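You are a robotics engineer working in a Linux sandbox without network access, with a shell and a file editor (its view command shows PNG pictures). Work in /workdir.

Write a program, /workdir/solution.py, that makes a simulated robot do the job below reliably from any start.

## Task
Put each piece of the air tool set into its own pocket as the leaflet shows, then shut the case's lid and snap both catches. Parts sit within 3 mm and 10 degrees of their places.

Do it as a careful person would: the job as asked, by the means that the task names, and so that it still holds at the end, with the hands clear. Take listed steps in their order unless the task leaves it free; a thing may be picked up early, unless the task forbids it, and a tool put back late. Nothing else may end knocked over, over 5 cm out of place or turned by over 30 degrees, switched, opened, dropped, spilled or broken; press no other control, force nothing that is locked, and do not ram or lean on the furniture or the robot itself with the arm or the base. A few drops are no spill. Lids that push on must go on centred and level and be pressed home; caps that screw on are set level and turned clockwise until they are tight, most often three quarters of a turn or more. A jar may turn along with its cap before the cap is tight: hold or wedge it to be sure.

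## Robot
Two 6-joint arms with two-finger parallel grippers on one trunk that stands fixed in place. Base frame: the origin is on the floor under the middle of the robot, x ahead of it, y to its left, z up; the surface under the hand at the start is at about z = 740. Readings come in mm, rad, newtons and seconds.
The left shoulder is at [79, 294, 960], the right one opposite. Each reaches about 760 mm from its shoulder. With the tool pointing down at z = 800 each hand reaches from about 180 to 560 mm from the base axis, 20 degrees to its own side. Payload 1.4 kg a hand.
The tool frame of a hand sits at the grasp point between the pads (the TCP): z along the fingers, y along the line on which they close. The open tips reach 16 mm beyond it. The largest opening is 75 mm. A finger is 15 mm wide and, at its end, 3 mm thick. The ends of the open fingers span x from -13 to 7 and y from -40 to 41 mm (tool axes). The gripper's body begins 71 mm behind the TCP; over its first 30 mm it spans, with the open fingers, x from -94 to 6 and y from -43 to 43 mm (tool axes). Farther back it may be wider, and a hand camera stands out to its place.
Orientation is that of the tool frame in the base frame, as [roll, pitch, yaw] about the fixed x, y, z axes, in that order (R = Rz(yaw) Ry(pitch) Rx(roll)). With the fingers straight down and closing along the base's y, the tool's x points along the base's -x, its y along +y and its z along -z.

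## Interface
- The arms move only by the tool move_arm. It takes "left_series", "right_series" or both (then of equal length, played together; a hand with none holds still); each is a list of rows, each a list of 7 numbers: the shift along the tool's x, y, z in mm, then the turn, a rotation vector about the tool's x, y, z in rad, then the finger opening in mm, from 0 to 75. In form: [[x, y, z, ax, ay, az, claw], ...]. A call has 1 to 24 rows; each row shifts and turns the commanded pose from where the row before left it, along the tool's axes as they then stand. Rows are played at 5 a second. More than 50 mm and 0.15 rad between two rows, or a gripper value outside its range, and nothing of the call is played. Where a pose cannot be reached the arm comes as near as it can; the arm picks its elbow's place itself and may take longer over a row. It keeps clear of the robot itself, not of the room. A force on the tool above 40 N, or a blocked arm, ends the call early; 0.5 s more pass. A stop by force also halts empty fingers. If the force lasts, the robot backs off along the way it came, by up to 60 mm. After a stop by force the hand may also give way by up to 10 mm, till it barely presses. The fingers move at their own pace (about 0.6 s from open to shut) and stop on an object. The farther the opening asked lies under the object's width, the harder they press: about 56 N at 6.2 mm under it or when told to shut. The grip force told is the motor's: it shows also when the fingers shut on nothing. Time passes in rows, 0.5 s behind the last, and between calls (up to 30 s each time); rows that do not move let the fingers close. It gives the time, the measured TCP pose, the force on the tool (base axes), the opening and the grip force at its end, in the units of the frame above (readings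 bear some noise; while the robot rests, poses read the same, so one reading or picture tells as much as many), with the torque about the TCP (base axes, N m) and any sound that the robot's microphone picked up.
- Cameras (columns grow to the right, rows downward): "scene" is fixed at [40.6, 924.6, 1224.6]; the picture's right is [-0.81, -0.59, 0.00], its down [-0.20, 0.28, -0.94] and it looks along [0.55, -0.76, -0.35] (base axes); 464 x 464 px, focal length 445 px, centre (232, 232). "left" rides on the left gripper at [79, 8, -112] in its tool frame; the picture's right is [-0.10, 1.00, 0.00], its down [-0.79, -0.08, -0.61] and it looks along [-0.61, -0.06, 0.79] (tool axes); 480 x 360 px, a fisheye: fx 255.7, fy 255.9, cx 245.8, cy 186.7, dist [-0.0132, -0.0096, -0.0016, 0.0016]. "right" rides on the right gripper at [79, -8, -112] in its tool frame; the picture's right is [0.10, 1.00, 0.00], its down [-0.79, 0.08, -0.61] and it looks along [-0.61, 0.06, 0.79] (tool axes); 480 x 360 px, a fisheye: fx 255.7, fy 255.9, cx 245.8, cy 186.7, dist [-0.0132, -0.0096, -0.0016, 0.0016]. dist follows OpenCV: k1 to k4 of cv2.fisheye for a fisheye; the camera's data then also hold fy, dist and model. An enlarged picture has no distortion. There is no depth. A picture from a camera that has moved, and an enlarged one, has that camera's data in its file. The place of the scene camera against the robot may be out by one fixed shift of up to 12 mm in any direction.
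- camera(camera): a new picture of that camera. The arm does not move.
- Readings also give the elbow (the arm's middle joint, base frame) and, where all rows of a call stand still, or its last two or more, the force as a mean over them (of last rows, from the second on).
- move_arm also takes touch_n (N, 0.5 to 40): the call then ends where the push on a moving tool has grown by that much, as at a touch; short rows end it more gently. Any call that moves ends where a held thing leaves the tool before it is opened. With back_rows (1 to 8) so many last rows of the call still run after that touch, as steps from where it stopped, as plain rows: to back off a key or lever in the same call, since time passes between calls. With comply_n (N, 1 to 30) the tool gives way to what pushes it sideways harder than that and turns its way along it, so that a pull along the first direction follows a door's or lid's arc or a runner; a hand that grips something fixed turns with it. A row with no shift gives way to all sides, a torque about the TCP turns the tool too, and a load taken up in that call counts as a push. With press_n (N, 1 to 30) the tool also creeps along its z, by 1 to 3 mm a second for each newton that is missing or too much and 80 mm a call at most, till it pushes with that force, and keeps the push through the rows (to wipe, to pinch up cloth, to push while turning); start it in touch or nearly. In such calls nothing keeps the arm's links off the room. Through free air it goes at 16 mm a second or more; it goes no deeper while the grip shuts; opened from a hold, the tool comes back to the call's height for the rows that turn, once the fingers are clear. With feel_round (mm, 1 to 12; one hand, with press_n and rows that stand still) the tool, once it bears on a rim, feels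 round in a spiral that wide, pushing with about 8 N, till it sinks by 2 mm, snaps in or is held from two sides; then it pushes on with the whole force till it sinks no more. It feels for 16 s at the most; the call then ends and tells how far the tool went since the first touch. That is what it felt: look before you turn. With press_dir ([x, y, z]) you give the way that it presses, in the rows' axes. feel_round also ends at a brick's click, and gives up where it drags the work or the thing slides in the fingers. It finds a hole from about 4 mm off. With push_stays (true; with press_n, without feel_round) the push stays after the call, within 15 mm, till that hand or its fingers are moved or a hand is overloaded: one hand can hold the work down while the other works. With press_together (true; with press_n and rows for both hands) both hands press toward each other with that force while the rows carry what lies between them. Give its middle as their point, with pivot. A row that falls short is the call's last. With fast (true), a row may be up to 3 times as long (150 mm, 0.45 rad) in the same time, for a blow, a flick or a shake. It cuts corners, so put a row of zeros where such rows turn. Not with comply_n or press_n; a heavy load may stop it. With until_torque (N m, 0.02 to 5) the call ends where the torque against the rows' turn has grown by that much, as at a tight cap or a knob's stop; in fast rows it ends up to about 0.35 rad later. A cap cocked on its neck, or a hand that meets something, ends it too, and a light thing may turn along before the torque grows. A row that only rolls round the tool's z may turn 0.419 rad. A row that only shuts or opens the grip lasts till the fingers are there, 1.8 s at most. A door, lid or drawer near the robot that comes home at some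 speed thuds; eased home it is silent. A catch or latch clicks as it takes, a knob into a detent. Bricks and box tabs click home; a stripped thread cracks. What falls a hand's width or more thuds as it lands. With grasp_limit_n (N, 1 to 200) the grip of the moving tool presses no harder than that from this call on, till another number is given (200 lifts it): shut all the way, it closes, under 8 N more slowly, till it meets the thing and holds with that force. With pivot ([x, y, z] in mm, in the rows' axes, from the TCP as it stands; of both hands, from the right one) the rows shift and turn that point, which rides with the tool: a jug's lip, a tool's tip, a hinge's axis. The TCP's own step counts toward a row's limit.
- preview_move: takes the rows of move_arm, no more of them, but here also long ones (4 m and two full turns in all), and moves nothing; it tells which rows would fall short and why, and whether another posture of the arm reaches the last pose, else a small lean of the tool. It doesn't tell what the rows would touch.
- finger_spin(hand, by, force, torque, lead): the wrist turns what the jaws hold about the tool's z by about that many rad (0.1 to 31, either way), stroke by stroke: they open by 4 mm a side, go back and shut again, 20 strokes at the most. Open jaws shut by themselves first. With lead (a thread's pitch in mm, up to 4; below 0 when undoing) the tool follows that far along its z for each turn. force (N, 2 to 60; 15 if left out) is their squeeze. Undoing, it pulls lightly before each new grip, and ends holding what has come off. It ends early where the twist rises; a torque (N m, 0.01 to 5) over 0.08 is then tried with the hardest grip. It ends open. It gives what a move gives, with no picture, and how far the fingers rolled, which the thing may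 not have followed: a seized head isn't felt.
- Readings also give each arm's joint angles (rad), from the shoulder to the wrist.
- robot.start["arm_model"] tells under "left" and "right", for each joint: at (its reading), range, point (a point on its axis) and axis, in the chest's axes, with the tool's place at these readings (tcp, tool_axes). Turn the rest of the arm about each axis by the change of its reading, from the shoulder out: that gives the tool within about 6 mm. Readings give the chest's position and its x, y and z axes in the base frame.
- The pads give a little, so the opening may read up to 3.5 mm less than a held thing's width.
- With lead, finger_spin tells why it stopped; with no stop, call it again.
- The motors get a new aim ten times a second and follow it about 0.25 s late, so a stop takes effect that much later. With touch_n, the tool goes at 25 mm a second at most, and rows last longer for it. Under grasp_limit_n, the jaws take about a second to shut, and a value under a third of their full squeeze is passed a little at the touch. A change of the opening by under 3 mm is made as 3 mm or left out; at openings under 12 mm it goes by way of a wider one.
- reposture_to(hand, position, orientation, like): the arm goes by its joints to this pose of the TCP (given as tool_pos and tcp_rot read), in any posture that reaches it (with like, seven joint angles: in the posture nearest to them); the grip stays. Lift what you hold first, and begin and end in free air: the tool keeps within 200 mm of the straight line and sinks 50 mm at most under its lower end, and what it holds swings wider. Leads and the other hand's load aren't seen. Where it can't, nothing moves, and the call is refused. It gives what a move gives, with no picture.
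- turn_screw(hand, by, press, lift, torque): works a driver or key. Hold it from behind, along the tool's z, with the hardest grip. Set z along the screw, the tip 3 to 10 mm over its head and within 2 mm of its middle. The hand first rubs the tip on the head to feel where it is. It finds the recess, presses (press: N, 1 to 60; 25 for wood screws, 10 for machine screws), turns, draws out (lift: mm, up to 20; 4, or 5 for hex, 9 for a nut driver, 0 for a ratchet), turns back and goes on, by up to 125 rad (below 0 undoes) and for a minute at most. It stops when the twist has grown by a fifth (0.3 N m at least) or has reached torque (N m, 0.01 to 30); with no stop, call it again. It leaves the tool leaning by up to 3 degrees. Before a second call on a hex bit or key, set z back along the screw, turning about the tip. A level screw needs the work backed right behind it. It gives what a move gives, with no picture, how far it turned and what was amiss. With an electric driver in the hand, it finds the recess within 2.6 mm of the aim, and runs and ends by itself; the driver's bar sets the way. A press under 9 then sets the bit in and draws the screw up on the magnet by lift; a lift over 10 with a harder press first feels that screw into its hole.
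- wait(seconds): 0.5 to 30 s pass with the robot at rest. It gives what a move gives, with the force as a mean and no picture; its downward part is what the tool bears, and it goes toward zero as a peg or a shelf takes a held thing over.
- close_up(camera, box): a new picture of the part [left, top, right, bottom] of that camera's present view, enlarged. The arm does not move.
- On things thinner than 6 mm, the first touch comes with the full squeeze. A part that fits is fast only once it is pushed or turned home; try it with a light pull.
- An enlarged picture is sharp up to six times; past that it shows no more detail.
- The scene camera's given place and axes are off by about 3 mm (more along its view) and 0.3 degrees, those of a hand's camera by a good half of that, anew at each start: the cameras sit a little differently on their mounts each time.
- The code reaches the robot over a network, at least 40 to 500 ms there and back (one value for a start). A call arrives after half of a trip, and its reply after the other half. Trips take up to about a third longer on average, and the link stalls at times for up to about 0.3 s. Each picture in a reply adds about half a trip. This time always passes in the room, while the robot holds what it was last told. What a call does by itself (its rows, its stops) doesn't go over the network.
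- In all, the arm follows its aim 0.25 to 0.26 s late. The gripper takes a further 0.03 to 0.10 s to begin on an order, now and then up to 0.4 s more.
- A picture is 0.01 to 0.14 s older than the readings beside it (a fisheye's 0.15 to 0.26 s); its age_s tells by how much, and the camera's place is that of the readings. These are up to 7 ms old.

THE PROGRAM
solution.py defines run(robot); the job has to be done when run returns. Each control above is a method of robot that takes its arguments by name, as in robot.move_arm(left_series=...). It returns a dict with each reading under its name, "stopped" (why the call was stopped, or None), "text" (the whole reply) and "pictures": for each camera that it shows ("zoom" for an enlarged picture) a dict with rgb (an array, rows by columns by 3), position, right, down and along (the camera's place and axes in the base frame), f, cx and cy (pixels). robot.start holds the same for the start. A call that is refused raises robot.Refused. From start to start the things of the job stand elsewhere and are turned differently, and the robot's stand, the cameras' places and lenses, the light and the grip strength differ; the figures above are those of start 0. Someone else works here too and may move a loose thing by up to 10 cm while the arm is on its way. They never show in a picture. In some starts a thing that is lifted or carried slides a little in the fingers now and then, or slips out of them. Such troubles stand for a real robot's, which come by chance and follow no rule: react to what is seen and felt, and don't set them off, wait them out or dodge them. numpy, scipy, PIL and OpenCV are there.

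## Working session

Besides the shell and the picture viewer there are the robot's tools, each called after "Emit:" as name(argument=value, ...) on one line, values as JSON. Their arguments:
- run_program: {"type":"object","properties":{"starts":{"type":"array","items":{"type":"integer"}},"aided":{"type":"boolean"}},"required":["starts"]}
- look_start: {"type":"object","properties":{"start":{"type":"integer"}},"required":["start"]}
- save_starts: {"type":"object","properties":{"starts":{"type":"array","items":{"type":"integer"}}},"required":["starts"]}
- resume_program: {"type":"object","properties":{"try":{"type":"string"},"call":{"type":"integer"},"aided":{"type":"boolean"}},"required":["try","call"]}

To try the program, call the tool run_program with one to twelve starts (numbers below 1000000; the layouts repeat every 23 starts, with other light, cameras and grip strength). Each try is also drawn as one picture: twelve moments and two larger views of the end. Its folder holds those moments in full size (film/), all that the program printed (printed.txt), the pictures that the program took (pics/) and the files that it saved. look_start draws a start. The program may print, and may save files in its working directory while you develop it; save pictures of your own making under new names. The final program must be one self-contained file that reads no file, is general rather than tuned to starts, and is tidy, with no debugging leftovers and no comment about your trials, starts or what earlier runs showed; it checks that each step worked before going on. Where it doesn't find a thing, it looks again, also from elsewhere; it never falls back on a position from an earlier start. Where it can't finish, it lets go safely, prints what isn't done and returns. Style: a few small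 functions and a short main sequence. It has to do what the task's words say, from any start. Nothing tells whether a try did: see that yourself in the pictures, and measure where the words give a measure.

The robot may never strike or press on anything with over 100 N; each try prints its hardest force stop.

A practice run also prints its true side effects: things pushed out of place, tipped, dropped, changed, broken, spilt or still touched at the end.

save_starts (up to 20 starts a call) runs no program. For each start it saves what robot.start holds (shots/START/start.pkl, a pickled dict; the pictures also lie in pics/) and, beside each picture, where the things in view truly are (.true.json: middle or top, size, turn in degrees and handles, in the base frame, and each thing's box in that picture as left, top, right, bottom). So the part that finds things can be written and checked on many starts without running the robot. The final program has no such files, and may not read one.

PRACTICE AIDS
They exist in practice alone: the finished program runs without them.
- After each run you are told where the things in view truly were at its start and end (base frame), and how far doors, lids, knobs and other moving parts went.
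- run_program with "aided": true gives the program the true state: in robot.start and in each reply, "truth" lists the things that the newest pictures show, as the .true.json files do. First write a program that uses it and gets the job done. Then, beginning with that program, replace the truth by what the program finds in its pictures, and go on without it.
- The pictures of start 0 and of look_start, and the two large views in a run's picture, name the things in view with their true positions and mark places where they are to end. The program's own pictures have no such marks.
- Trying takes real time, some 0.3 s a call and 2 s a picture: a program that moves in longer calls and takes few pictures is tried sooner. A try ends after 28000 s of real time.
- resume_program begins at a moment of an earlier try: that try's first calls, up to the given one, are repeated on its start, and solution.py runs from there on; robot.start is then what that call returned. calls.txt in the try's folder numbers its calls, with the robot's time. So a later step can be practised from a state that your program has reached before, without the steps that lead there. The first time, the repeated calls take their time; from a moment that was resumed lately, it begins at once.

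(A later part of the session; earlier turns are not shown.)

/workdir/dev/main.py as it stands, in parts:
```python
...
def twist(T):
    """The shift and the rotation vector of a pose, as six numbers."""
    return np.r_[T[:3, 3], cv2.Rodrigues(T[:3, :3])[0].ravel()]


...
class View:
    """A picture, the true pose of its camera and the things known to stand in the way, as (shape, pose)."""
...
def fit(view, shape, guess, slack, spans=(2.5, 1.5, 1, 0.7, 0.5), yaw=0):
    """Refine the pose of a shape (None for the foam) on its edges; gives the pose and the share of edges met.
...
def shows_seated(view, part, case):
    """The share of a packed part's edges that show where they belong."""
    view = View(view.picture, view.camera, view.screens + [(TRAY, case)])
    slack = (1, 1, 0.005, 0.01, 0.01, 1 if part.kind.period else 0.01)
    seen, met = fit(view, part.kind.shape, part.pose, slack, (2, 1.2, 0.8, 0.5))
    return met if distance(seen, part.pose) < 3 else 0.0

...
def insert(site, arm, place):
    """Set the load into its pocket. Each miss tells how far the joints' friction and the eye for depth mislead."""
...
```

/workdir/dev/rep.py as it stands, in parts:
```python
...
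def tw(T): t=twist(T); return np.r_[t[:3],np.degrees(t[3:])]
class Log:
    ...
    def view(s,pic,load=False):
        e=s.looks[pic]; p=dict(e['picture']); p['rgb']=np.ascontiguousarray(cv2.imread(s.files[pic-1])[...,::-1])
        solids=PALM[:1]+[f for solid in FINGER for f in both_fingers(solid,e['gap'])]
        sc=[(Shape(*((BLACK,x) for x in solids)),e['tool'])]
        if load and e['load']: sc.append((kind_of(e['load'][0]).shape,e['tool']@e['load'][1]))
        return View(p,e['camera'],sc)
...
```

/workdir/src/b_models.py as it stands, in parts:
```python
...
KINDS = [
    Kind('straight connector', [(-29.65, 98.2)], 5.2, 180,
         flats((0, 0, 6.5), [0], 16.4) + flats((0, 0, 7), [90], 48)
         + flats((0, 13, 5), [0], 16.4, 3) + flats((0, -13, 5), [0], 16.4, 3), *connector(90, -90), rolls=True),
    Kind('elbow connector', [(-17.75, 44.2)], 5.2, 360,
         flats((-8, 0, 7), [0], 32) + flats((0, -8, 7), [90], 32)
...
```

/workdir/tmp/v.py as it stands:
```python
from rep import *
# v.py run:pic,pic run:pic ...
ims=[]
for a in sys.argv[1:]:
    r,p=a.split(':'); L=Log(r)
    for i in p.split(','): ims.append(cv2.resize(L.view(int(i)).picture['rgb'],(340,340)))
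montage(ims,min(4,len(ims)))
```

```bash
cd /workdir; sed -n 215,370p src/c_vision.py; cat dev/rep.py; ./py tmp/v.py 053_start87:207,216,219,220,221,222,223,224
```

```text
    for T in poses:
        weights = fft.rfft2(stamp(shape, inv(frame) @ T, apply(inv(frame), view.eye), scale), axes=(0, 1))
        scores = fft.irfft2(np.einsum('ijk,ijk->ij', spectrum, weights.conj()), (STAMP, STAMP))
        row, col = np.unravel_index(np.where(allowed, scores, -1).argmax(), scores.shape)
        yield scores[row, col], pose(frame[:3, :2] @ shifts[[row, col]]) @ T


def match(view, shape, poses, play):
    return max(matches(view, shape, poses, play), key=merit_of)


def swivelled(shape, T, axis, degrees):
    """A pose turned round the shape's middle, about an axis of the base frame."""
    middle = apply(T, shape.middle)
    return pose(middle) @ turned(axis, degrees) @ pose(-middle) @ T


def grounded(shape, T, eye, floor):
    """A pose slid along the line of sight until the shape rests at a height."""
    ray = apply(T, shape.middle) - eye
    return pose(ray * (floor - apply(T, shape.points)[:, 2].min()) / ray[2]) @ T


def track(view, part):
    """The pose of a part that is thought to lie within some mm of where it did, and the share of its edges met."""
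    shape, lean = part.kind.shape, 0.3 if part.stands else 4
    slack = (5, 5, 4, lean, lean, 6 if part.kind.period else 0.1)
    guesses = part.pose, match(view, shape, [part.pose], 14)[1]
    return max((fit(view, shape, guess, slack, SPANS) for guess in guesses), key=lambda entry: entry[1])


def best_heading(view, kind, stance, spot, floor):
    """The best (score, pose) of a kind that rests in a stance on a floor and shows near a spot."""
    T = grounded(kind.shape, pose(spot - apply(stance, kind.shape.middle)) @ stance, view.eye, floor)
    yaws = np.arange(0, 360 if 1 < tilt(stance) < 179 else kind.period or 1, kind.yaw_step)
    score, T = match(view, kind.shape, [swivelled(kind.shape, T, Z, yaw) for yaw in yaws], 0.5 * kind.radius + 6)
    return score, grounded(kind.shape, T, view.eye, floor)


def likely_spots(view, centre, reach, kinds):
    """The (kind, spot) in a level square where black, blue, brass and edges lie together in enough amounts."""
    maps = picture_maps(view, pose(centre), reach, 1)
    amounts = cv2.blur(np.dstack([maps[..., :3], norm(maps[..., 4:], axis=2)]), (3, 3))[::3, ::3]
    for kind in kinds:
        sigma, needs = 0.65 * kind.radius, np.r_[kind.areas, 30 * kind.radius]
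        near = (cv2.GaussianBlur(amounts, (0, 0), sigma / 3) * 2 * np.pi * sigma ** 2 / (needs + 1))[..., needs > 60]
        merit = np.prod(near / (near + 0.6), 2)
        peaks = merit == cv2.dilate(merit, np.ones((int(sigma / 3) * 2 + 1,) * 2))
        for row, col in np.argwhere(peaks & (near.min(2) > 0.07)):
            yield kind, centre + (3 * row - reach, 3 * col - reach, 0)


def candidates(view, centre, reach, kinds):
    """Where in a square of the table the kinds may lie the right way up, as (score, kind, pose, view)."""
    for kind, spot in likely_spots(view, np.array([*centre[:2], TABLE]), reach, kinds):
        score, T = best_heading(view, kind, pose(), spot, TABLE)
        if score > 0.25:
            yaws = np.linspace(-0.5, 0.5, 5) * kind.yaw_step if kind.period else [0]
            score, T = match(view, kind.shape, [swivelled(kind.shape, T, Z, yaw) for yaw in yaws], 8)
            yield score, kind, grounded(kind.shape, T, view.eye, TABLE), view


def overlap(a, b):
    """Whether two parts seem to lie in the same place."""
    return (a.kind.shape.apart(apply(inv(a.pose), [b.middle])) < 10
            or b.kind.shape.apart(apply(inv(b.pose), [a.middle])) < 10 or norm(a.middle - b.middle) < 25)


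def identify(found, parts, counts):
    """The further parts that best explain the candidates, with no more of a kind in all than counts allows."""
    ranked, known = [], list(parts)
    for score, kind, T, view in found:
        if score > 0.3:
            seen, met = fit(view, kind.shape, T, (5, 5, 2, 0.3, 0.3, 10 if kind.period else 0.3))
            if met > 0.45 and score + met > 1.05:
                rank = (score + met) * (kind.areas.sum() + 100) ** 0.12
                ranked.append((rank, Part(kind, raised(seen, T[2, 3] - seen[2, 3]))))
    for _, part in sorted(ranked, key=merit_of, reverse=True):
        if sum(p.kind is part.kind for p in known) < counts[part.kind] and not any(overlap(part, p) for p in known):
            known.append(part)
    return known[len(parts):]


def recognise(looks, counts, known=()):
    """The known parts and the others in looks, each a (view, centre, reach). A find is blanked out to show more."""
    parts = list(known)
    while looks:
        kinds = [kind for kind in KINDS if sum(part.kind is kind for part in parts) < counts[kind]]
        new = identify([found for look in looks for found in candidates(*look, kinds)], parts, counts)
        looks = [look for look in looks if kinds and any(norm(part.middle - look[1]) < 1.4 * look[2] for part in new)]
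        for view, _, _ in looks:
            view.screens += [(part.kind.shape, part.pose) for part in new]
        parts += new
    return parts


def agreed(views, shape, poses, play):
    """The best (score, pose) in all views together, moved to where their lines of sight to it meet."""
    found = max(zip(*(matches(view, shape, poses, play) for view in views)), key=lambda row: sum(map(merit_of, row)))
    middles = [apply(T, shape.middle) for _, T in found]
    rays = [unit(middle - view.eye) for view, middle in zip(views, middles)]
    trusts = [1.001 * np.eye(3) - np.outer(ray, ray) for ray in rays]
    meeting = np.linalg.solve(sum(trusts), sum(trust @ middle for trust, middle in zip(trusts, middles)))
    return np.mean([score for score, _ in found]), pose(meeting - middles[0]) @ found[0][1]


def settle(views, kind, T):
    """Turn and shift a pose any way until it suits the views best. Gives (merit, pose)."""
    shape, mets = kind.shape, []
    score, T = agreed(views, shape, [T], 22)
    for step in (20, 20, 10, 10):
        turns = [swivelled(shape, T, axis, angle) for axis in (X, Y, Z) for angle in (-step, step)]
        score, T = agreed(views, shape, [T] + turns, 8)
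    for view in views:
        seen, met = fit(view, shape, T, (3, 3, 3, 5, 5, 5), SPANS)
        T, mets = pose(apply(T, shape.middle) - apply(seen, shape.middle)) @ seen, mets + [met]
    roll = np.degrees(np.arctan2(T[2, 0], T[2, 2])) if kind.rolls else 0
    return score + np.mean(mets), swivelled(shape, T, T[:3, 1], roll)


def shows_through(view, case, shape, T):
    """The share of the foam's edges that show although a shape at that pose would hide them."""
    sides = np.array([apply(case, FOAM_EDGES[0] + way * FOAM_EDGES[2]) for way in (1.5, -1.5)])
    hidden = shape.cast(apply(inv(T), view.eye), apply(inv(T), sides.reshape(-1, 3)))[1] < 1
    sides = sides[:, hidden.reshape(2, -1).all(0)]
    cols, rows = view.project(sides[:, view.shows(sides[0], 9)]).round().astype(int).transpose(2, 0, 1)
    foam, pocket = view.rgb[..., 1].take(rows * view.size[0] + cols, mode='clip')
    return np.sum((foam > 0.8 * view.wood[1]) & (pocket < 0.7 * foam)) / (len(foam) + 5)


def fallen_poses(views, case, kind, spots, tries):
    """How a part may lie in any posture near the spots, each a (point, floor), as (merit, pose), the best first.

    Of the rough matches, no more than tries in one place are followed up.
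    """
    bare, found, chosen = [view.bare(case) for view in views], [], []
    doubt = lambda T: np.mean([shows_through(view, case, kind.shape, T) for view in views])
    for view, (spot, floor) in itertools.product(bare, spots):
        leanings = [turned(X, angle) for angle in (30, 60, 120) if floor > TABLE and kind.period <= 60]
        found += [best_heading(view, kind, stance, spot, floor) for stance in kind.stances + leanings]
    found = [(score - 0.4 * doubt(T), Part(kind, T)) for score, T in found if score > 0.15]
    for _, part in sorted(found, key=merit_of, reverse=True):
        if sum(norm(part.middle - other.middle) < 25 for other in chosen) < tries:
            chosen.append(part)
    settled = [settle(bare, kind, part.pose) for part in chosen[:16]]
    return sorted(((merit - 0.7 * doubt(T), T) for merit, T in settled), key=merit_of, reverse=True)


def shows_seated(view, part, case):
    """The share of a packed part's edges that show where they belong."""
    view = View(view.picture, view.camera, view.screens + [(TRAY, case)])
    slack = (1, 1, 0.005, 0.01, 0.01, 1 if part.kind.period else 0.01)
    seen, met = fit(view, part.kind.shape, part.pose, slack, (2, 1.2, 0.8, 0.5))
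    return met if distance(seen, part.pose) < 3 else 0.0
"""replay helpers: L=Log('018'); v=L.view(pic)"""
import sys,glob,pickle,os; sys.path[:0]=['/workdir/dev','/workdir/tmp']
from main import *; import main
from show import montage
np.set_printoptions(precision=1,suppress=True,linewidth=200)
def kind_of(name): return next(k for k in KINDS if name in k.name or k.name in name)
def tw(T): t=twist(T); return np.r_[t[:3],np.degrees(t[3:])]
class Log:
    def __init__(s,run):
        s.dir=sorted(glob.glob(f'/workdir/runs/{run}*'),key=len)[0]; s.log=pickle.load(open(s.dir+'/log.pkl','rb'))
        s.files=sorted((f for f in glob.glob(s.dir+'/pics/*.png') if not os.path.basename(f).startswith('000')),key=lambda f:int(os.path.basename(f).split('_')[0]))
        n=int(open(s.dir+'/notes.txt').read().split()[-1]); s.files=s.files[len(s.files)-n:]
        s.looks={e['pic']:e for e in s.log if e['kind']=='look'}
    def view(s,pic,load=False):
        e=s.looks[pic]; p=dict(e['picture']); p['rgb']=np.ascontiguousarray(cv2.imread(s.files[pic-1])[...,::-1])
        solids=PALM[:1]+[f for solid in FINGER for f in both_fingers(solid,e['gap'])]
        sc=[(Shape(*((BLACK,x) for x in solids)),e['tool'])]
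        if load and e['load']: sc.append((kind_of(e['load'][0]).shape,e['tool']@e['load'][1]))
        return View(p,e['camera'],sc)
    def fits(s,pic): return [e for e in s.log if e['kind']=='fit' and e['pic']==pic]
def draw(v,items,scale=2):
    im=cv2.resize(v.picture['rgb'],None,fx=scale,fy=scale,interpolation=cv2.INTER_CUBIC)
    for shape,T,*c in items:
        pts=FOAM_EDGES[0] if shape is None else shape if isinstance(shape,np.ndarray) else shape.edges(apply(inv(T),v.eye))[0]
        for u in (v.project(apply(T,pts))+.5)*scale: 
            if abs(u).max()<5000: cv2.circle(im,tuple(int(x) for x in u),1,c[0] if c else (0,255,0),-1)
    return im
(680, 1360, 3)
```

View /workdir/tmp/a.png

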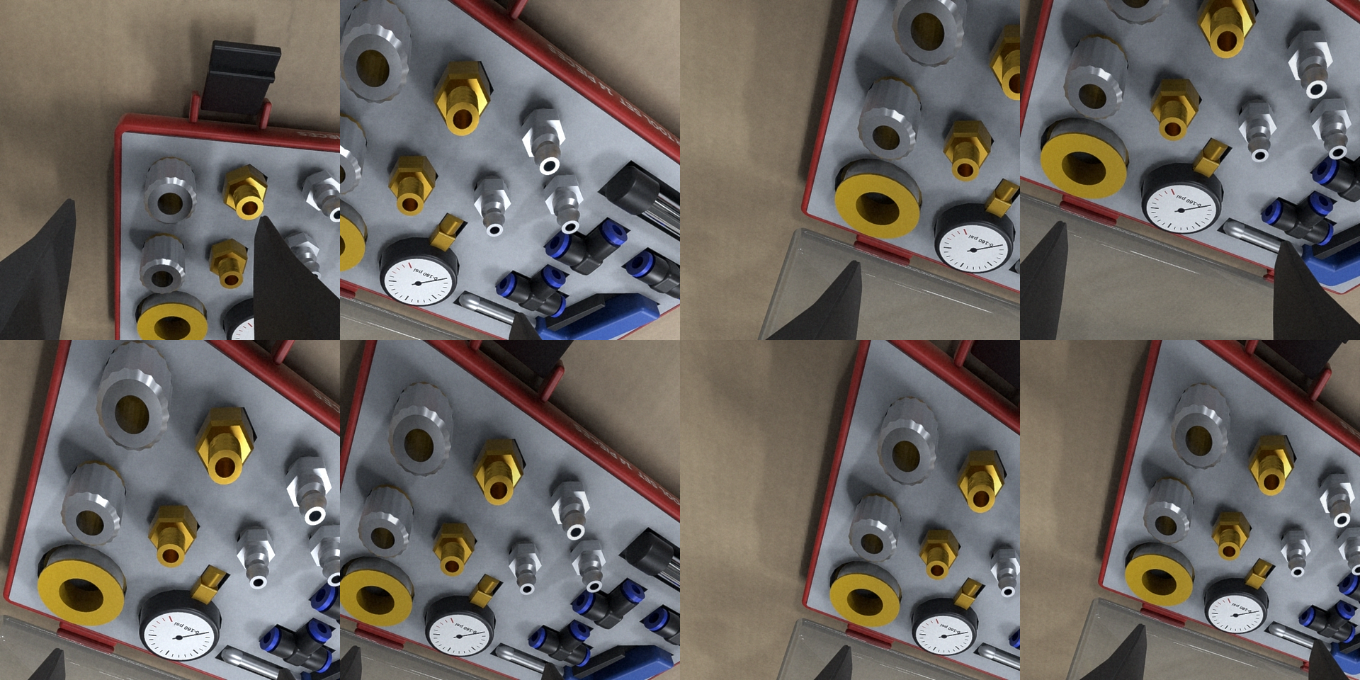

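```bash
cd /workdir; cat dev/hook.py | head -150; sed -n 1,130p src/b_models.py
```

```text
"""dev-only logging round main"""
import sys,pickle,time,traceback; sys.path.insert(0,'/workdir/dev')
import numpy as np, main
from numpy.linalg import inv,norm
np.set_printoptions(precision=1,suppress=True,linewidth=200)
LOG=[]; F=None; STATE={}
def say(*a,show=False):
    global F
    if F is None: F=open('notes.txt','w')
    s=' '.join(f'{v:.2f}' if isinstance(v,(float,np.floating)) else str(v) for v in a)
    F.write(f"[{STATE.get('n',0)}] {s}\n"); F.flush()
    if show: print(s)
class Spy:
    def __init__(s,robot): s._r=robot; s.start=robot.start; s.Refused=robot.Refused; STATE.update(n=0,pic=0,last=robot.start); LOG.append(dict(kind='start',start=robot.start))
    def __getattr__(s,name):
        f=getattr(s._r,name)
        def g(**kw):
            if STATE['n']>STATE.get('maxn',1100) or time.process_time()>1100: raise KeyboardInterrupt('BUDGET')
            r=f(**kw); STATE['n']+=1
            if r.get('pictures'): STATE['pic']+=1
            if name=='reposture_to': say('REPOSTURE',kw['position'],r[kw['hand']+'_tool_pos'],r['stopped'])
            if name=='move_arm':
                STATE['last']=r
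                LOG.append(dict(kind='move',n=STATE['n'],kw=kw,r={k:v for k,v in r.items() if k!='pictures'}))
                extra=[l for l in r['text'].split('\n') if not l.startswith(('time','left_','right_','chest','left joints','right joints'))]
                if extra or r['stopped']: say('   reply:',r['stopped'],extra)
            if r.get('truth'): STATE['truth']=r['truth']
            return r
        return g
_look=main.Arm.look
def look(self,*a,**k):
    v=_look(self,*a,**k); v.pic=STATE['pic']
    LOG.append(dict(kind='look',n=STATE['n'],pic=v.pic,side=self.side,camera=v.camera,tool=self.tool,gap=self.gap,motors=self.motors,command=self.command,play=self.play,errors=self.errors,
        picture={k:x for k,x in v.picture.items() if k!='rgb'},truth=STATE.get('truth'),tag=STATE.get('tag') or sys._getframe(1).f_code.co_name,load=(self.load.kind.name,self.grip) if self.load else None))
    return v
main.Arm.look=look
def scene(robot,box=None):
    r=robot.camera(camera='scene') if box is None else robot.close_up(camera='scene',box=box)
    return r['pictures']['scene' if box is None else 'zoom']
def scene_at(robot,point,radius):
    if 'scene' not in STATE: STATE['scene']=robot.start.get('pictures',{}).get('scene') or scene(robot)
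    p=STATE['scene']; v=main.View(p,main.camera_pose(p)); c=v.project(np.array(point,float)); h=max(20,p['f']*radius/np.linalg.norm(point-v.eye))
    c=np.clip(c,h,464-h); return scene(robot,[int(x) for x in np.r_[c-h,c+h]])
def wrap(fn):
    def run(robot):
        t=time.time()
        try: fn(Spy(robot))
        except BaseException: s=traceback.format_exc(); say(s); print(s.strip().split("\n")[-1][:200])
        finally:
            pickle.dump(LOG,open('log.pkl','wb')); say('real',time.time()-t,'cpu',time.process_time(),'calls',STATE['n'],'pics',STATE['pic'],show=True)
    return run

import copy,os,glob
def checkpoint(site,name):
    robots=[a.robot for a in site.arms]
    for a in site.arms: a.robot=None
    pickle.dump((site,STATE['n']),open(f'ck_{name}.pkl','wb'))
    for a,r in zip(site.arms,robots): a.robot=r
    say('checkpoint',name,STATE['n'])
def restore(robot,run,name):
    site,n=pickle.load(open(sorted(glob.glob(f'/workdir/runs/{run}*/ck_{name}.pkl'),key=len)[0],'rb')); STATE['n']=n
    site.handled=getattr(site,'handled',[]); STATE['maxn']=n+500
    for a in site.arms: a.robot=robot; a.sinks=getattr(a,'sinks',1.0)
    if site.home is None: site.home=site.case
    for p in site.loose+site.packed+site.handled+[a.load for a in site.arms if a.load]: p.kind=next(k for k in main.KINDS if k.name==p.kind.name)
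    for a in site.arms:
        if a.load: a.grasp.kind=next(k for k in main.KINDS if k.name==a.grasp.kind.name)
    return site

def trace(name,fmt,before=None):
    if not hasattr(main,name): return
    f=getattr(main,name)
    def g(*a,**k):
        if before: before(*a,**k)
        r=f(*a,**k)
        if fmt: fmt(r,*a,**k)
        return r
    setattr(main,name,g)
deg=np.degrees
def tw(T): t=main.twist(T); return np.r_[t[:3],deg(t[3:])]
def truth(name,near=None):
    ts=[t for t in STATE.get('truth') or [] if name in t['name']]
    return min(ts,key=lambda t:0 if near is None else norm(np.array(t['centre'])-near)) if ts else None
def true_in_case(part):
    c=truth('air tool case') or STATE.get('truecase'); STATE['truecase']=c; t=truth(part.kind.name,part.middle)
    if not(c and t): return ''
    return f"TRUE {np.array(t['centre'])-c['centre']-[0,0,12]} yaw {t['yaw']+90:.0f} tilt {t['tilt']} case {c['centre'][:2]} {c['yaw']}"
_fit=main.fit
def fit(view,shape,guess,*a,**k):
    T,m=_fit(view,shape,guess,*a,**k); name=next((x.name for x in main.KINDS if x.shape is shape),'case' if shape is None else 'other')
    LOG.append(dict(kind='fit',n=STATE['n'],pic=STATE['pic'],name=name,T=T,guess=guess,met=m,caller=sys._getframe(1).f_code.co_name)); STATE['met']=float(m); STATE['fits']=STATE.get('fits',[])+[m]; return T,m
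main.fit=fit
def _b(arm,*a,**k):
    STATE['fits']=[]
    if k.get('fresh'): STATE['nom']=arm.grip
trace('see_load',lambda r,arm,*a,**k: say('  load pic',STATE['pic'],'met',float(max(STATE['fits'])),'n',len(STATE['fits']),'gap',arm.gap,'grip',tw(arm.grip@STATE.get('hold',np.eye(4)))),_b)
def _sp(r,site,view):
    arm=next((a for a in site.arms if a.load),None)
    if not arm or 'place' not in STATE: return
    place=STATE['place']; P=inv(r)@arm.tool@arm.grip; m=tw(inv(place)@P)
    say('    case met',STATE['met'],'miss',m,'z',P[2,3],'znom',(inv(r)@arm.tool@STATE['nom'])[2,3],'mid',main.apply(P,arm.load.kind.shape.middle),true_in_case(arm.load)[:48])
trace('sight_case',_sp)
def _ins(site,arm,place): STATE['place']=inv(site.case)@place; T=place@inv(arm.grip); say(' INSERT yaw',round(main.heading(T@main.turned(main.Z,180))),'pitch',round(main.tilt(T))-180,'q',arm.inverse(T).round(2).tolist(),'z',STATE['place'][2,3])
trace('insert',None,_ins)
trace('set_down',None,lambda site,grasp,place: say(' SET DOWN',place[:2,3],main.heading(place),'tilt',round(main.tilt(place))))
def _pick(site,part,grasp):
    STATE['hold']=grasp.hold; T=part.pose@grasp.hold
    say('PICK',part.kind.name,grasp.arm.side,part.middle,'z0',part.pose[2,3]-740,'yaw',round(main.heading(T@main.turned(main.Z,180))),'pitch',round(np.degrees(np.arctan2(T[2,0],-T[2,2]))),'tilt',round(main.tilt(part.pose)),'w',grasp.width,'t',STATE['last'].get('time'))
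trace('pick',None,_pick)
trace('look_again',lambda r,site,arm,part: say('  again pic',STATE['pic'],part.kind.name,r and (part.middle-STATE['was'][0],round(main.heading(part.pose)-STATE['was'][1]))),lambda site,arm,part: STATE.update(was=(part.middle,main.heading(part.pose))))

def _seat(r,site,arm,part):
    f=LOG[-1]; say('  SEATED' if part in site.packed else '  NOT SEATED','pic',STATE['pic'],part.kind.name,'met',float(f['met']),tw(inv(f['guess'])@f['T'])[[0,1,5]],'mid',main.apply(part.seat,part.kind.shape.middle),true_in_case(part)[:48])
trace('confirm',_seat)
trace('survey',lambda r,site,*a,**k: say('SURVEY pic',STATE['pic'],a,k,'missing',[(x.name,n-sum(p.kind is x for p in site.loose)) for x,n in site.counts().items() if n>sum(p.kind is x for p in site.loose)]))
trace('relocate_case',lambda r,site,arm: say('RELOCATE pic',STATE['pic'],arm.side,'met',STATE['met'],site.case[:2,3],main.heading(site.case)))
trace('swing_lid',None,lambda site,a,*_: say('SWING',site.holder.side,site.lid,a,'gap',site.holder.gap))
trace('draw_case',lambda r,site,way: say('DRAWN',site.drawn,'of',way,site.case[:2,3],'true',(truth('air tool case') or {}).get('centre')))
trace('snap',lambda r,*a: say('SNAPPED'))
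trace('judge',lambda r,site,views,kind,spot: say('JUDGE pic',STATE['pic'],kind.name,spot,r,STATE.pop('F',''),'loose',[(p.middle,round(main.tilt(p.pose))) for p in site.loose if p.kind is kind and not p.stands],'TRUE',(truth(kind.name,spot) or {}).get('centre'),(truth(kind.name,spot) or {}).get('tilt')))
trace('fallen_poses',lambda r,*a: STATE.update(F=[(round(float(m),2),round(main.tilt(T))) for m,T in r[:3]]))
trace('suspects',lambda r,site,view,kind,centre,reach: say('SUSPECTS pic',STATE['pic'],kind.name,centre,STATE.pop('F',''),r))
def _ck(name):
    def f(site,*a,**k):
        STATE['site']=site; checkpoint(site,str(STATE['n']))
    return f
trace('advance',None,_ck('a')); trace('recover',None,_ck('r')); trace('shut_lid',None,_ck('s')); trace('review',None,_ck('v'))
main.print=lambda *a: say('>>',*a,show=True)
trace('sight_tab',lambda r,site,arm: say('TAB pic',STATE['pic'],arm.side,r,'met',float(max(STATE['fits']))),lambda *a: STATE.update(fits=[]))

# ---------------------------------------------------------------- shapes of the gripper, the case and the parts

BLACK, BLUE, BRASS, GREY, HOLE, CHROME = range(6)     # chrome mirrors the table and has no outline to go by


def circle(radius, centre=(0, 0), sides=32, first=0, last=360):
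    angles = np.radians(np.linspace(first, last, sides, endpoint=last - first < 360))
    return centre + radius * np.c_[np.cos(angles), np.sin(angles)]


def prism(outline, low, high):
    return np.array([(x, y, z) for x, y in outline for z in (low, high)])


def block(xs, ys, zs):
    return np.array(list(itertools.product(xs, ys, zs)), float)


def post(radius, low, high, top_radius=None, sides=32):
    """An upright cylinder or cone."""
    ends = (radius, low), (top_radius or radius, high)
    return np.array([(x, y, z) for r, z in ends for x, y in circle(r, sides=sides)])


def rod(radius, start, end, height, yaw=0):
    """A lying cylinder that runs outward along the yaw."""
    return apply(raised(turned(Z, yaw), height) @ turned(Y, 90), post(radius, start, end, sides=24))


def rounded(solid, radius):
    """A solid grown by a ball."""
    points = (solid[:, None] + radius * unit(block(*[(-1, 0, 1)] * 3))).reshape(-1, 3)
    return points[ConvexHull(points).vertices]


def skin(solid, step):
    """Points spread over the surface of a convex solid."""
    points = []
    for corners in solid[ConvexHull(solid).simplices]:
        n = int(norm(corners - np.roll(corners, 1, 0), axis=1).max() / step) + 1
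        points += [np.array([i, j, n - i - j]) @ corners / n for i in range(n + 1) for j in range(n + 1 - i)]
    points = np.array(points)
    return np.vstack([solid, points[np.unique(np.round(points / step), axis=0, return_index=True)[1]]])


class Shape:
    """A thing made of coloured convex solids."""

    def __init__(self, *pieces):
        self.colours = np.array([colour for colour, _ in pieces])
        self.solids = [solid for _, solid in pieces]
        self.points = np.vstack(self.solids)
        self.low, self.high = self.points.min(0), self.points.max(0)
        self.middle, self.radius = (self.low + self.high) / 2, norm(self.high - self.low) / 2
        planes = [np.unique(ConvexHull(solid).equations.round(4), axis=0) for solid in self.solids]
        self.planes = np.vstack(planes)
        self.firsts = np.cumsum([0] + [len(p) for p in planes[:-1]])

    def apart(self, points):
        """Roughly how far the nearest of the points lies outside."""
        return np.maximum.reduceat(points @ self.planes[:, :3].T + self.planes[:, 3], self.firsts, axis=1).min()

    def cast(self, eye, targets):
        """The first solid on each ray (-1 for none) and its depth, which is 1 at the target."""
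        along = (targets - eye) @ self.planes[:, :3].T + 1e-9
        cut = -(self.planes[:, :3] @ eye + self.planes[:, 3]) / along
        enter = np.maximum.reduceat(np.where(along < 0, cut, 0), self.firsts, axis=1)
        leave = np.minimum.reduceat(np.where(along > 0, cut, np.inf), self.firsts, axis=1)
        depth = np.where(enter < leave, enter, np.inf)
        return np.where(np.isfinite(depth.min(1)), depth.argmin(1), -1), depth.min(1)

    def edges(self, eye):
        """Points, tangents and outward normals of the outlines and colour borders that show from the eye."""
        sight = unit(self.middle - eye)
        across = np.linalg.svd(sight[None])[2][1:].T
        step = self.radius / 35
        points, tangents, normals, owners = [], [], [], []
        for index, solid in enumerate(self.solids):
            flat = (solid - eye) @ across / ((solid - eye) @ sight)[:, None] * norm(self.middle - eye)
            loop = cv2.convexHull(flat.astype(np.float32), returnPoints=False).ravel()
            loop = np.r_[loop, loop[0]]
            run = np.r_[0, np.cumsum(norm(np.diff(flat[loop], axis=0), axis=1))]
            at = np.interp(np.arange(step / 2, run[-1], step), run, np.arange(len(loop)))
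            a, b = solid[loop[at.astype(int)]], solid[loop[at.astype(int) + 1]]
            normal = unit(np.cross(b - a, a - eye))
            points.append(a + (b - a) * (at % 1)[:, None])
            tangents.append(unit(b - a))
            normals.append(normal * np.sign(np.sum(normal * (a - solid.mean(0)), 1))[:, None])
            owners.append(np.full(len(at), index))
        points, tangents, normals, owners = map(np.concatenate, (points, tangents, normals, owners))
        inside, outside = (self.cast(eye, points + normals * side)[0] for side in (-0.25, 0.5))
        shows = (inside == owners) & ((outside < 0) | (self.colours[outside] != self.colours[owners]))
        shows &= self.colours[owners] != CHROME
        return points[shows], tangents[shows], normals[shows]


# The gripper, in the tool frame. The finger is the one on the +y side, with the jaws shut.
FINGER = [np.vstack([block(xs, (0, thick), [z]) for xs, thick, z in levels]) for levels in (
    (((-6.5, 4.7), 2.2, 16), ((-18.5, 5.3), 4, 4), ((-33, 5.5), 7, -12)),
    (((-33, 5.5), 7, -12), ((-55, 6), 17, -37)),
    (((-55, 6), 17, -37), ((-94, 6), 23.5, -52), ((-94, 6), 23.5, -71)))]
PINCH = np.array([-2.5, 0, 11])     # the spot between the fingertips that a part is held by
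PALM = [block((-96, 6), (-43, 43), (-92, -71)), block((-96, -76), (-15, 15), (-110, -90)),
        block((-72, -16), (-28, 28), (-200, -90)), block((-16, 75), (-14, 14), (-129, -117)),
        apply(pose((79, 0, -112)) @ turned(Y, -37.7), block((-11, 11), (-21, 21), (-22, 0)))]
BULK = np.vstack([*PALM, FINGER[2] + Y * 30, -(FINGER[2] + Y * 30) * (-1, 1, -1)])
FINGER_SKIN = np.vstack([skin(solid, step) for solid, step in zip(FINGER, (4, 8, 12))])
PALM_SKIN = np.vstack([skin(solid, 14) for solid in PALM])
WRIST_SKIN = np.vstack([skin(solid, 25) for solid in (rod(31, 0, 93, -74), block((-40, 32), (-36, 36), (-45, 32)))])


def both_fingers(points, gap):
    return [(points + Y * gap / 2) * (1, side, 1) for side in (1, -1)]


# The case, in its own frame: the origin is the middle of the foam's top, x points to the hinge and y to the left.
FOAM_HEIGHT = 24.0
HINGE = pose((90.3, 0, 0))
LID_OPEN = 108.0
FULL_DRAW = 80.0    # how far the case may be slid toward the robot for a while, to get at what lies behind it
TAB, TAB_WIDTH = np.array([-191, 0, 15]), 50      # where the lid's tab is pinched, in the lid's frame
CATCHES = [pose((-95.3, y, -15)) for y in (85, -85)]
FOAM_OUTLINES = [np.array(outline, float) for outline in (
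    [(81.8, 138), (81.8, -138), (-81.7, -138), (-81.7, 138)],
    [(68.6, 108.9), (68.6, 63.2), (64.6, 63.2), (64.6, 0.4), (49, 0.4), (49, 63.2), (45, 63.2), (45, 68.7),
     (5.6, 80.3), (-8.6, 104.1), (-8.6, 127.2), (53.7, 113.5)],
    [(35.4, 66.2), (35.4, 16.3), (16.6, 16.3), (16.6, 31.8), (1.2, 31.8), (1.2, 50.7), (16.6, 50.7), (16.6, 66.2)],
    [(-8.3, 53.8), (-8.3, 19.3), (-27.2, 19.3), (-27.2, 34.9), (-42.6, 34.9), (-42.6, 53.8)],
    [(-20.2, 123.1), (-20.2, 73.3), (-39.1, 73.3), (-39.1, 123.1)],
```

```bash
cd /workdir; sed -n 130,280p src/b_models.py; cat > tmp/r1.py <<'EOF'
from rep import *
L=Log('053_start87')
site,n=pickle.load(open(L.dir+'/ck_524.pkl','rb'))
for p in site.packed: p.kind=next(k for k in KINDS if k.name==p.kind.name)
print(len(site.packed))
order=[p for p in site.packed if p.seat[1,3]>0]+[p for p in site.packed if p.seat[1,3]<0]
for pic,part in zip(range(211,225),order):
    out=[]
    for own,slack in ((0,(20,20,20,6,6,6)),(1,(20,20,20,6,6,6)),(1,(4,4,4,1,1,1))):
        v=L.view(pic); others=[(p.kind.shape,p.pose) for p in site.packed if p is not part]
        v2=View(v.picture,v.camera,v.screens+others+([(part.kind.shape,part.pose)] if own else []))
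        case,met=fit(v2,None,site.case,slack,(5,3,2,1,.7,.5))
        v3=View(v.picture,site.case@inv(case)@v.camera,v.screens+others)
        out.append(f"{met:.2f} {tw(inv(site.case)@case)} s {shows_seated(v3,part,site.case):.2f}")
    print(pic,part.kind.name[:8],*out,'raw',round(shows_seated(View(v.picture,v.camera,v.screens+others),part,site.case),2),sep=' | ')
EOF
export OMP_NUM_THREADS=1 OPENBLAS_NUM_THREADS=1; ./py tmp/r1.py
```

```text
    [(-20.2, 123.1), (-20.2, 73.3), (-39.1, 73.3), (-39.1, 123.1)],
    [(-51.4, 128.1), (-51.4, 17.3), (-71.7, 17.3), (-71.7, 128.1)],
    [*circle(26.2, (45.9, -37.8), 23, -164.6, 164.6), (-0.7, -30.8), (-0.7, -44.7)],
    circle(25.25, (45.8, -101.8)),
    *(circle(8.05, centre) for centre in ((-43.6, -1.8), (-24.6, -32.8), (-62.5, -32.8))),
    *(circle(12.75, (x, -71.85), 6) for x in (-11.7, -58.5)),
    *(circle(12.65, (x, -111.9)) for x in (-11.7, -58.5)))]

TRAY = Shape((BLACK, block((-88, 98), (-144, 144), (-FOAM_HEIGHT, 1))),
             *((BLACK, apply(catch, block((-33, 6), (-21, 21), (-9, 24)))) for catch in CATCHES))
LID = Shape((GREY, block((-177, 0), (-142, 142), (0, 36))))
TAB_AND_RIM = Shape((GREY, block((-193.4, -175.1), (-25, 25), (12.6, 16.9))),
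                    (GREY, block((-179.9, -174.6), (-50, 50), (0.1, 4.3))))


def foam_edges():
    """Points, tangents and normals along the foam's edges; the normals point into the foam."""
    rows = []
    for index, outline in enumerate(FOAM_OUTLINES):
        inward = np.sign(cv2.contourArea(outline.astype(np.float32), True)) * (-1 if index else 1)
        for a, b in zip(outline, np.roll(outline, -1, 0)):
            n, (tx, ty) = int(norm(b - a) / 2) + 1, unit(b - a)
            rows += [[(*(a + (b - a) * (i + 0.5) / n), 0), (tx, ty, 0), (-ty * inward, tx * inward, 0)]
                     for i in range(n)]
    return tuple(np.array(rows).transpose(1, 0, 2))


FOAM_EDGES = foam_edges()


def lid_frame(angle):
    """The lid in the case's frame; shut, it has the case's axes, with the origin on the hinge."""
    return HINGE @ turned(Y, angle)


class Kind:
    """A sort of part. Its frame has the case's axes once it is seated, and the origin level with its underside.

    seats are its places in the case, depth below the foam's top. It looks the same every period degrees (0 if round).
    falls are the turns after which it can rest and looks different; rolls tells that it is round about its y axis.
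    """

    def __init__(self, name, seats, depth, period, grips, *pieces, falls=(), rolls=False):
        self.name, self.period, self.grips, self.depth, self.rolls = name, period, grips, depth, rolls
        self.seats = [pose((*seat, -depth)) for seat in seats]
        self.shape = Shape(*pieces)
        self.radius = self.shape.radius
        self.yaw_step = min(20, 750 / self.radius)
        self.skin = np.vstack([skin(solid, 9)[::3] for solid in self.shape.solids])
        blocks = self.shape.solids if self.radius > 50 else [self.shape.points]
        self.boxes = [(solid.min(0), solid.max(0)) for solid in blocks]
        self.stances = [pose(), *falls]
        sizes = np.array([np.prod(np.sort(np.ptp(solid, axis=0))[1:]) for solid in self.shape.solids])
        self.areas = np.array([sizes[self.shape.colours == colour].sum() for colour in (BLACK, BLUE, BRASS)])

    def resting(self, turn):
        """The pose of the turned part with its middle above the origin and its underside level with it."""
        T = turn @ pose(-self.shape.middle)
        return raised(T, -apply(T, self.shape.points)[:, 2].min())


def flats(spot, angles, width, cost=0, spare=13):
    """Grips across parallel sides, each as (frame, width, opening, cost).

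    The frame lies between the fingertips with x along the closing line. Skewed ones serve where no other does.
    """
    return [(pose(spot) @ turned(Z, angle + skew), width, width + spare, cost + abs(skew) * 0.5)
            for angle in angles for skew in (0, -11, 11, -22, 22)[:5 if width < 25 else 3]]


def all_round(height, width, cost=0):
    return [(pose(Z * height) @ turned(Z, angle), width, width + 13, cost) for angle in range(0, 180, 10)]


def connector(*yaws):
    pieces = [(BLACK, rounded(block((-4.4, 4.4), (-4.4, 4.4), (3.85, 12.65)), 3.5))]
    for yaw in yaws:
        pieces += [(BLACK, rod(8.2, 5.5, 20.8, 8.25, yaw)), (BLUE, rod(7.95, 20.8, 24, 8.25, yaw)),
                   (HOLE, rod(3.75, 24, 24.05, 8.25, yaw))]
    return pieces


ON_SIDE, UPSIDE_DOWN = turned(X, 90), turned(X, 180)

# In the leaflet's order.
KINDS = [
    Kind('straight connector', [(-29.65, 98.2)], 5.2, 180,
         flats((0, 0, 6.5), [0], 16.4) + flats((0, 0, 7), [90], 48)
         + flats((0, 13, 5), [0], 16.4, 3) + flats((0, -13, 5), [0], 16.4, 3), *connector(90, -90), rolls=True),
    Kind('elbow connector', [(-17.75, 44.2)], 5.2, 360,
         flats((-8, 0, 7), [0], 32) + flats((0, -8, 7), [90], 32)
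         + flats((0, -19, 5), [0], 16.4, 3) + flats((-19, 0, 5), [90], 16.4, 3), *connector(-90, 180)),
    Kind('tee connector', [(26, 41.25)], 5.2, 360,
         flats((-8, 0, 7), [0], 32) + flats((0, 0, 7), [90], 48) + flats((-19, 0, 5), [90], 16.4, 3)
         + flats((0, -19, 5), [0], 16.4, 3) + flats((0, 19, 5), [0], 16.4, 3), *connector(90, -90, 180)),
    Kind('tire chuck', [(-61.55, 72.7)], 6, 360,
         flats((0, 0, 5.7), [0], 12) + flats((0, 18, 5.7), [0], 12, 3) + flats((0, -18, 5.7), [0], 12, 3),
         (BRASS, rod(9.1, 39.8, 54.2, 9, 90)), (CHROME, rod(6, -36.8, 39.8, 9, 90)),
         (BLACK, rod(9.1, 36.8, 54.2, 9, -90)), rolls=True),
    Kind('blow gun', [(56.8, 64.2)], 9, 360,
         flats((-29, 41.7, 9), [75.7], 21.7, spare=9)
         + flats((0, -21, 3.7), [0], 7.8, 1.5)[:1] + flats((0, -29, 3.7), [0], 7.8, 3)[:3],
         (BLUE, rounded(block((-6.9, 6.9), (3.5, 39.1), (3.5, 18.5)), 3.5)),
         (BLUE, rounded(prism([(-59.3, 42.1), (-59.3, 56.4), (0, 26), (0, 42.2)], 3.5, 18.5), 3.5)),
         (BLACK, prism([(-49.3, 17), (-48.3, 21.6), (-10.5, 5.1), (-10.5, 13.6)], 4.1, 17.9)),
         (GREY, rod(6.8, 0, 10.1, 11, -90)), (GREY, rod(3.9, 10.1, 50.3, 11, -90)),
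         (GREY, np.vstack([rod(5.35, 50.3, 58.3, 11, -90), rod(2.8, 58.3, 61.8, 11, -90)])),
         falls=[turned(Y, 90), UPSIDE_DOWN]),
    Kind('steel nipple', [(-24.6, -32.8), (-62.5, -32.8), (-43.6, -1.8)], 10, 60,
         flats((0, 0, 11), [30, 90, 150], 16.4) + all_round(28, 10.7, 5),
         (GREY, post(7.15, 0, 11.1)), (GREY, post(9.5, 11.1, 20.7, sides=6)), (GREY, post(6, 20.7, 26.6)),
         (GREY, post(4, 26.6, 41)), (GREY, np.vstack([post(5.35, 33.1, 34.5), post(4, 31.3, 36.3)])),
         (BLACK, post(2.3, 41, 41.05)), falls=[ON_SIDE]),
    Kind('tape roll', [(45.8, -101.8)], 6, 0, all_round(9, 48) + all_round(12, 48, 4),
         (BRASS, post(24, 0, 1.3)), (GREY, post(22, 1.3, 16.7)), (BRASS, post(24, 16.7, 18)),
         (HOLE, post(12.4, 18, 18.05)), falls=[ON_SIDE]),
    Kind('dial gauge', [(45.9, -37.8)], 9.5, 360, all_round(11, 50) + all_round(16, 50, 3),
         (BLACK, np.vstack([post(25, 1, 22.8), post(24.1, 0, 24)])), (GREY, post(21.85, 24, 24.05)),
         (BRASS, block((-36, -24.5), (-5.75, 5.75), (3.5, 15))), (BRASS, rod(4.9, 36, 46.3, 9.2, 180)),
         falls=[ON_SIDE @ turned(Z, 26), ON_SIDE @ turned(Z, 154), UPSIDE_DOWN]),
    Kind('hex reducer', [(-11.7, -71.85), (-58.5, -71.85)], 7, 60,
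         flats((0, 0, 7), [30, 90, 150], 20.6) + all_round(20, 13.2, 2),
         (BRASS, np.vstack([post(11.95, 0.9, 15.6, sides=6), post(10.75, 0, 16.8, sides=6)])),
         (BRASS, post(6.6, 15.6, 30)), (BLACK, post(3.85, 30, 30.05)), falls=[ON_SIDE, UPSIDE_DOWN]),
    Kind('quick coupler', [(-11.7, -111.9), (-58.5, -111.9)], 15.5, 0, all_round(22, 25.4) + all_round(31, 25.4, 3),
         (BRASS, post(11.35, 0, 20)), (GREY, np.vstack([post(12.7, 20, 40), post(10.5, 43, 44)])),
         (HOLE, post(5.9, 44, 44.05)), falls=[ON_SIDE, UPSIDE_DOWN])]


@dataclass(eq=False)
class Part:
    kind: Kind
    pose: np.ndarray
    seat: np.ndarray = None     # its pose in the case's frame, once it is packed

    @property
    def middle(self):
        return apply(self.pose, self.kind.shape.middle)

    @property
    def lean(self):
        """0 the right way up, 90 on its side and 180 upside down."""
        return 90 * round(tilt(self.pose) / 90)

    @property
    def stands(self):
        """Whether it is the right way up on the table."""
        return tilt(self.pose) < 3 and abs(self.pose[2, 3] - TABLE) < 2

14
211 | straight | 0.86 [-1.8  0.4 -1.3  0.1 -0.1 -0. ] s 0.98 | 0.91 [-1.8  0.4 -1.3  0.1 -0.1 -0. ] s 0.97 | 0.91 [-1.8  0.4 -1.3  0.1 -0.1 -0. ] s 0.97 | raw | 0.98
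212 | elbow co | 0.79 [-1.6  0.1 -1.6  0.1 -0.3 -0. ] s 0.97 | 0.84 [-1.6  0.1 -1.7  0.1 -0.3 -0. ] s 0.97 | 0.84 [-1.6  0.1 -1.6  0.1 -0.3 -0. ] s 0.97 | raw | 0.95
213 | tee conn | 0.81 [-1.8  0.5 -1.2  0.3 -0.1  0.2] s 0.95 | 0.88 [-1.8  0.5 -1.2  0.3 -0.1  0.2] s 0.95 | 0.88 [-1.8  0.5 -1.2  0.3 -0.1  0.2] s 0.95 | raw | 0.94
214 | tire chu | 0.87 [-1.8  0.5 -1.2  0.2 -0.1 -0. ] s 0.97 | 0.88 [-1.8  0.5 -1.3  0.2 -0.1 -0. ] s 0.97 | 0.88 [-1.8  0.5 -1.3  0.2 -0.1 -0. ] s 0.97 | raw | 0.59
215 | blow gun | 0.85 [-1.7  0.5 -1.4  0.1 -0.2 -0. ] s 0.69 | 0.90 [-1.7  0.5 -1.4  0.1 -0.2 -0. ] s 0.69 | 0.90 [-1.7  0.5 -1.4  0.1 -0.2 -0. ] s 0.69 | raw | 0.46
216 | steel ni | 0.69 [-2.9 -1.2 -0.5  0.1  0.1  0.1] s 0.90 | 0.70 [-2.9 -1.2 -0.5  0.1  0.1  0.1] s 0.90 | 0.70 [-2.9 -1.2 -0.5  0.1  0.1  0.1] s 0.90 | raw | 0.86
217 | steel ni | 0.73 [-3.  -1.4 -0.4  0.2  0.3  0.1] s 0.89 | 0.75 [-3.  -1.4 -0.4  0.2  0.3  0.1] s 0.89 | 0.76 [-3.  -1.4 -0.4  0.2  0.3  0.1] s 0.90 | raw | 0.31
218 | steel ni | 0.78 [-3.  -1.4 -0.5  0.2  0.2  0.1] s 0.83 | 0.81 [-3.  -1.4 -0.4  0.2  0.2  0.1] s 0.83 | 0.81 [-3.  -1.3 -0.5  0.2  0.2  0.1] s 0.83 | raw | 0.37
219 | tape rol | 0.54 [-2.8 -1.3 -1.1  0.1 -0.2  0.1] s 0.91 | 0.62 [-2.8 -1.3 -1.1  0.1 -0.2  0.1] s 0.92 | 0.62 [-2.8 -1.3 -1.1  0.1 -0.1  0.1] s 0.91 | raw | 0.19
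220 | dial gau | 0.56 [-2.9 -1.2 -0.9 -0.1  0.  -0.1] s 0.90 | 0.64 [-2.9 -1.3 -0.8 -0.   0.  -0.1] s 0.90 | 0.64 [-2.9 -1.3 -0.8 -0.   0.  -0.1] s 0.90 | raw | 0.34
221 | hex redu | 0.60 [-2.9 -1.3 -0.9  0.1 -0.   0.1] s 1.00 | 0.62 [-2.9 -1.3 -0.9  0.1 -0.   0.1] s 1.00 | 0.62 [-2.9 -1.3 -0.9  0.1 -0.   0.1] s 1.00 | raw | 0.32
222 | hex redu | 0.66 [-3.1 -1.3 -0.5  0.   0.2  0. ] s 0.97 | 0.67 [-3.1 -1.3 -0.5  0.   0.2  0. ] s 0.97 | 0.67 [-3.1 -1.3 -0.5  0.   0.2  0. ] s 0.97 | raw | 0.35
223 | quick co | 0.60 [-3.  -1.3 -1.   0.1 -0.1  0.1] s 0.84 | 0.64 [-2.9 -1.3 -1.   0.1 -0.1  0.1] s 0.84 | 0.64 [-2.9 -1.3 -1.   0.1 -0.1  0.1] s 0.84 | raw | 0.25
224 | quick co | 0.63 [-2.9 -1.4 -1.   0.1 -0.1  0.1] s 0.84 | 0.66 [-2.9 -1.4 -1.   0.1 -0.1  0.1] s 0.84 | 0.66 [-2.9 -1.4 -1.   0.1 -0.1  0.1] s 0.84 | raw | 0.24
```

```bash
cd /workdir; cat > tmp/r2.py <<'EOF'
import pickle,glob,numpy as np,sys
sys.path.insert(0,'dev'); 
from main import *
np.set_printoptions(precision=1,suppress=True,linewidth=200)
allm=[]
for d in sorted(glob.glob('runs/05[0-9]_*')+glob.glob('runs/04[5-9]_*')):
    try: log=pickle.load(open(d+'/log.pkl','rb'))
    except Exception as e: continue
    looks={e['pic']:e for e in log if e['kind']=='look'}
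    seen=set()
    for e in log:
        if e['kind']=='fit' and e['name']=='case' and e['pic'] in looks and looks[e['pic']]['tag'] in ('see_load','press_in','look_among') and e['pic'] not in seen:
            seen.add(e['pic']); t=twist(inv(e['guess'])@e['T']); allm.append(e['met'])
            if e['met']<0.56: print(d[5:],e['pic'],looks[e['pic']]['tag'],round(e['met'],2),np.r_[t[:3],np.degrees(t[3:])])
print(len(allm),np.percentile(allm,[0.5,1,2,5,10,50]).round(2).tolist())
EOF
./py tmp/r2.py
```

```text
051_start53 152 look_among 0.54 [ 0.6  1.3 -0.6  0.2 -0.2  0.1]
051_start64 128 press_in 0.14 [ 4.   1.4  1.  -2.3  3.9  3.4]
051_start67 85 press_in 0.29 [-0.6  4.5 -2.8  2.6  2.2  1.2]
051_start67 189 look_among 0.55 [-1.4 -0.7 -2.2  0.1 -0.   0.2]
053_start70 111 look_among 0.1 [ 0.6 -1.8  8.1  4.4  8.4  0.3]
053_start72 187 look_among 0.56 [ 0.  -0.8 -0.8 -0.1 -0.2 -0.1]
053_start85 182 look_among 0.55 [ 1.3 -2.  -1.  -0.  -0.4 -0.5]
053_start85 183 look_among 0.55 [ 1.  -2.1 -0.3 -0.1 -0.2 -0.6]
053_start87 209 look_among 0.56 [-1.3 -1.  -1.4  0.2 -0.2 -0. ]
053_start87 219 look_among 0.54 [-2.8 -1.3 -1.1  0.1 -0.2  0.1]
053_start87 220 look_among 0.53 [-2.9 -1.2 -0.8 -0.1  0.  -0.1]
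053_start87 221 look_among 0.52 [-2.9 -1.3 -0.8  0.1  0.1  0.1]
053_start87 223 look_among 0.5 [-3.1 -1.3 -0.7  0.1  0.   0.1]
053_start87 224 look_among 0.51 [-3.  -1.3 -0.9  0.1 -0.   0.1]
053_start87 225 look_among 0.42 [-2.8 -1.  -0.7  0.1  0.   0.2]
053_start87 226 look_among 0.46 [-0.9 -0.9 -0.8 -0.  -0.4 -0.1]
053_start87 231 see_load 0.42 [-2.  -1.5 -2.4  0.  -0.1  0.1]
053_start87 246 see_load 0.44 [-2.5 -2.  -2.4  0.1 -0.   0.2]
053_start87 261 see_load 0.44 [-1.6 -2.1 -2.9  0.1 -0.1  0.2]
053_start87 276 see_load 0.43 [-1.6 -2.  -2.5  0.2 -0.1  0.1]
053_start87 280 look_among 0.26 [ 0.3 -1.2 -6.2 -0.5  1.4 -1.1]
053_start87 281 look_among 0.32 [-0.   1.  -2.6 -0.5  3.5 -1.3]
053_start87 282 look_among 0.27 [-1.3  0.7 -3.3  0.   2.3 -1.3]
053_start87 283 look_among 0.33 [-0.5  1.1 -2.7 -0.3  3.  -0.7]
053_start87 284 look_among 0.54 [-2.7 -1.8 -0.5  0.1 -0.  -0. ]
053_start87 287 look_among 0.55 [-2.7 -1.8 -0.5  0.   0.  -0. ]
053_start87 292 look_among 0.05 [  5.3   7.2 -16.3   2.4  -1.3   2.1]
053_start87 295 look_among 0.07 [ 0.7  0.6  1.5  1.4 -0.7  0.9]
053_start87 296 look_among 0.07 [-0.4  1.4  3.7  1.1 -0.1  0.7]
053_start87 297 look_among 0.07 [ 4.1  0.6 -6.   1.6 -1.   1. ]
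053_start87 298 look_among 0.07 [-1.   0.1 -4.3  0.9 -3.9 -0.3]
053_start87 299 look_among 0.08 [-1.4 -0.5 -4.1  1.1 -3.4 -0.3]
053_start87 300 look_among 0.05 [ 0.4 -0.1 -1.1 -0.8  0.1 -0.8]
053_start87 301 look_among 0.1 [-1.3 -1.6  1.8  1.4  0.3  1.8]
053_start87 302 look_among 0.06 [-3.7  0.5  8.6 -1.2  3.4 -1.3]
053_start87 303 look_among 0.06 [ 1.7 -5.1 -3.5  0.5 -0.4  1.7]
053_start87 307 see_load 0.08 [ 3.  -8.6 -6.   1.  -0.1  2.3]
053_start87 320 look_among 0.06 [ 1.2  0.5 -9.8  4.5  4.9  1.7]
053_start90 206 see_load 0.05 [1.5 1.4 0.3 3.6 2.3 0.1]
053_start90 213 see_load 0.12 [-4.8 -1.   5.7 -1.3  2.1  2.3]
2220 [0.09, 0.42, 0.57, 0.64, 0.7, 0.87]
```

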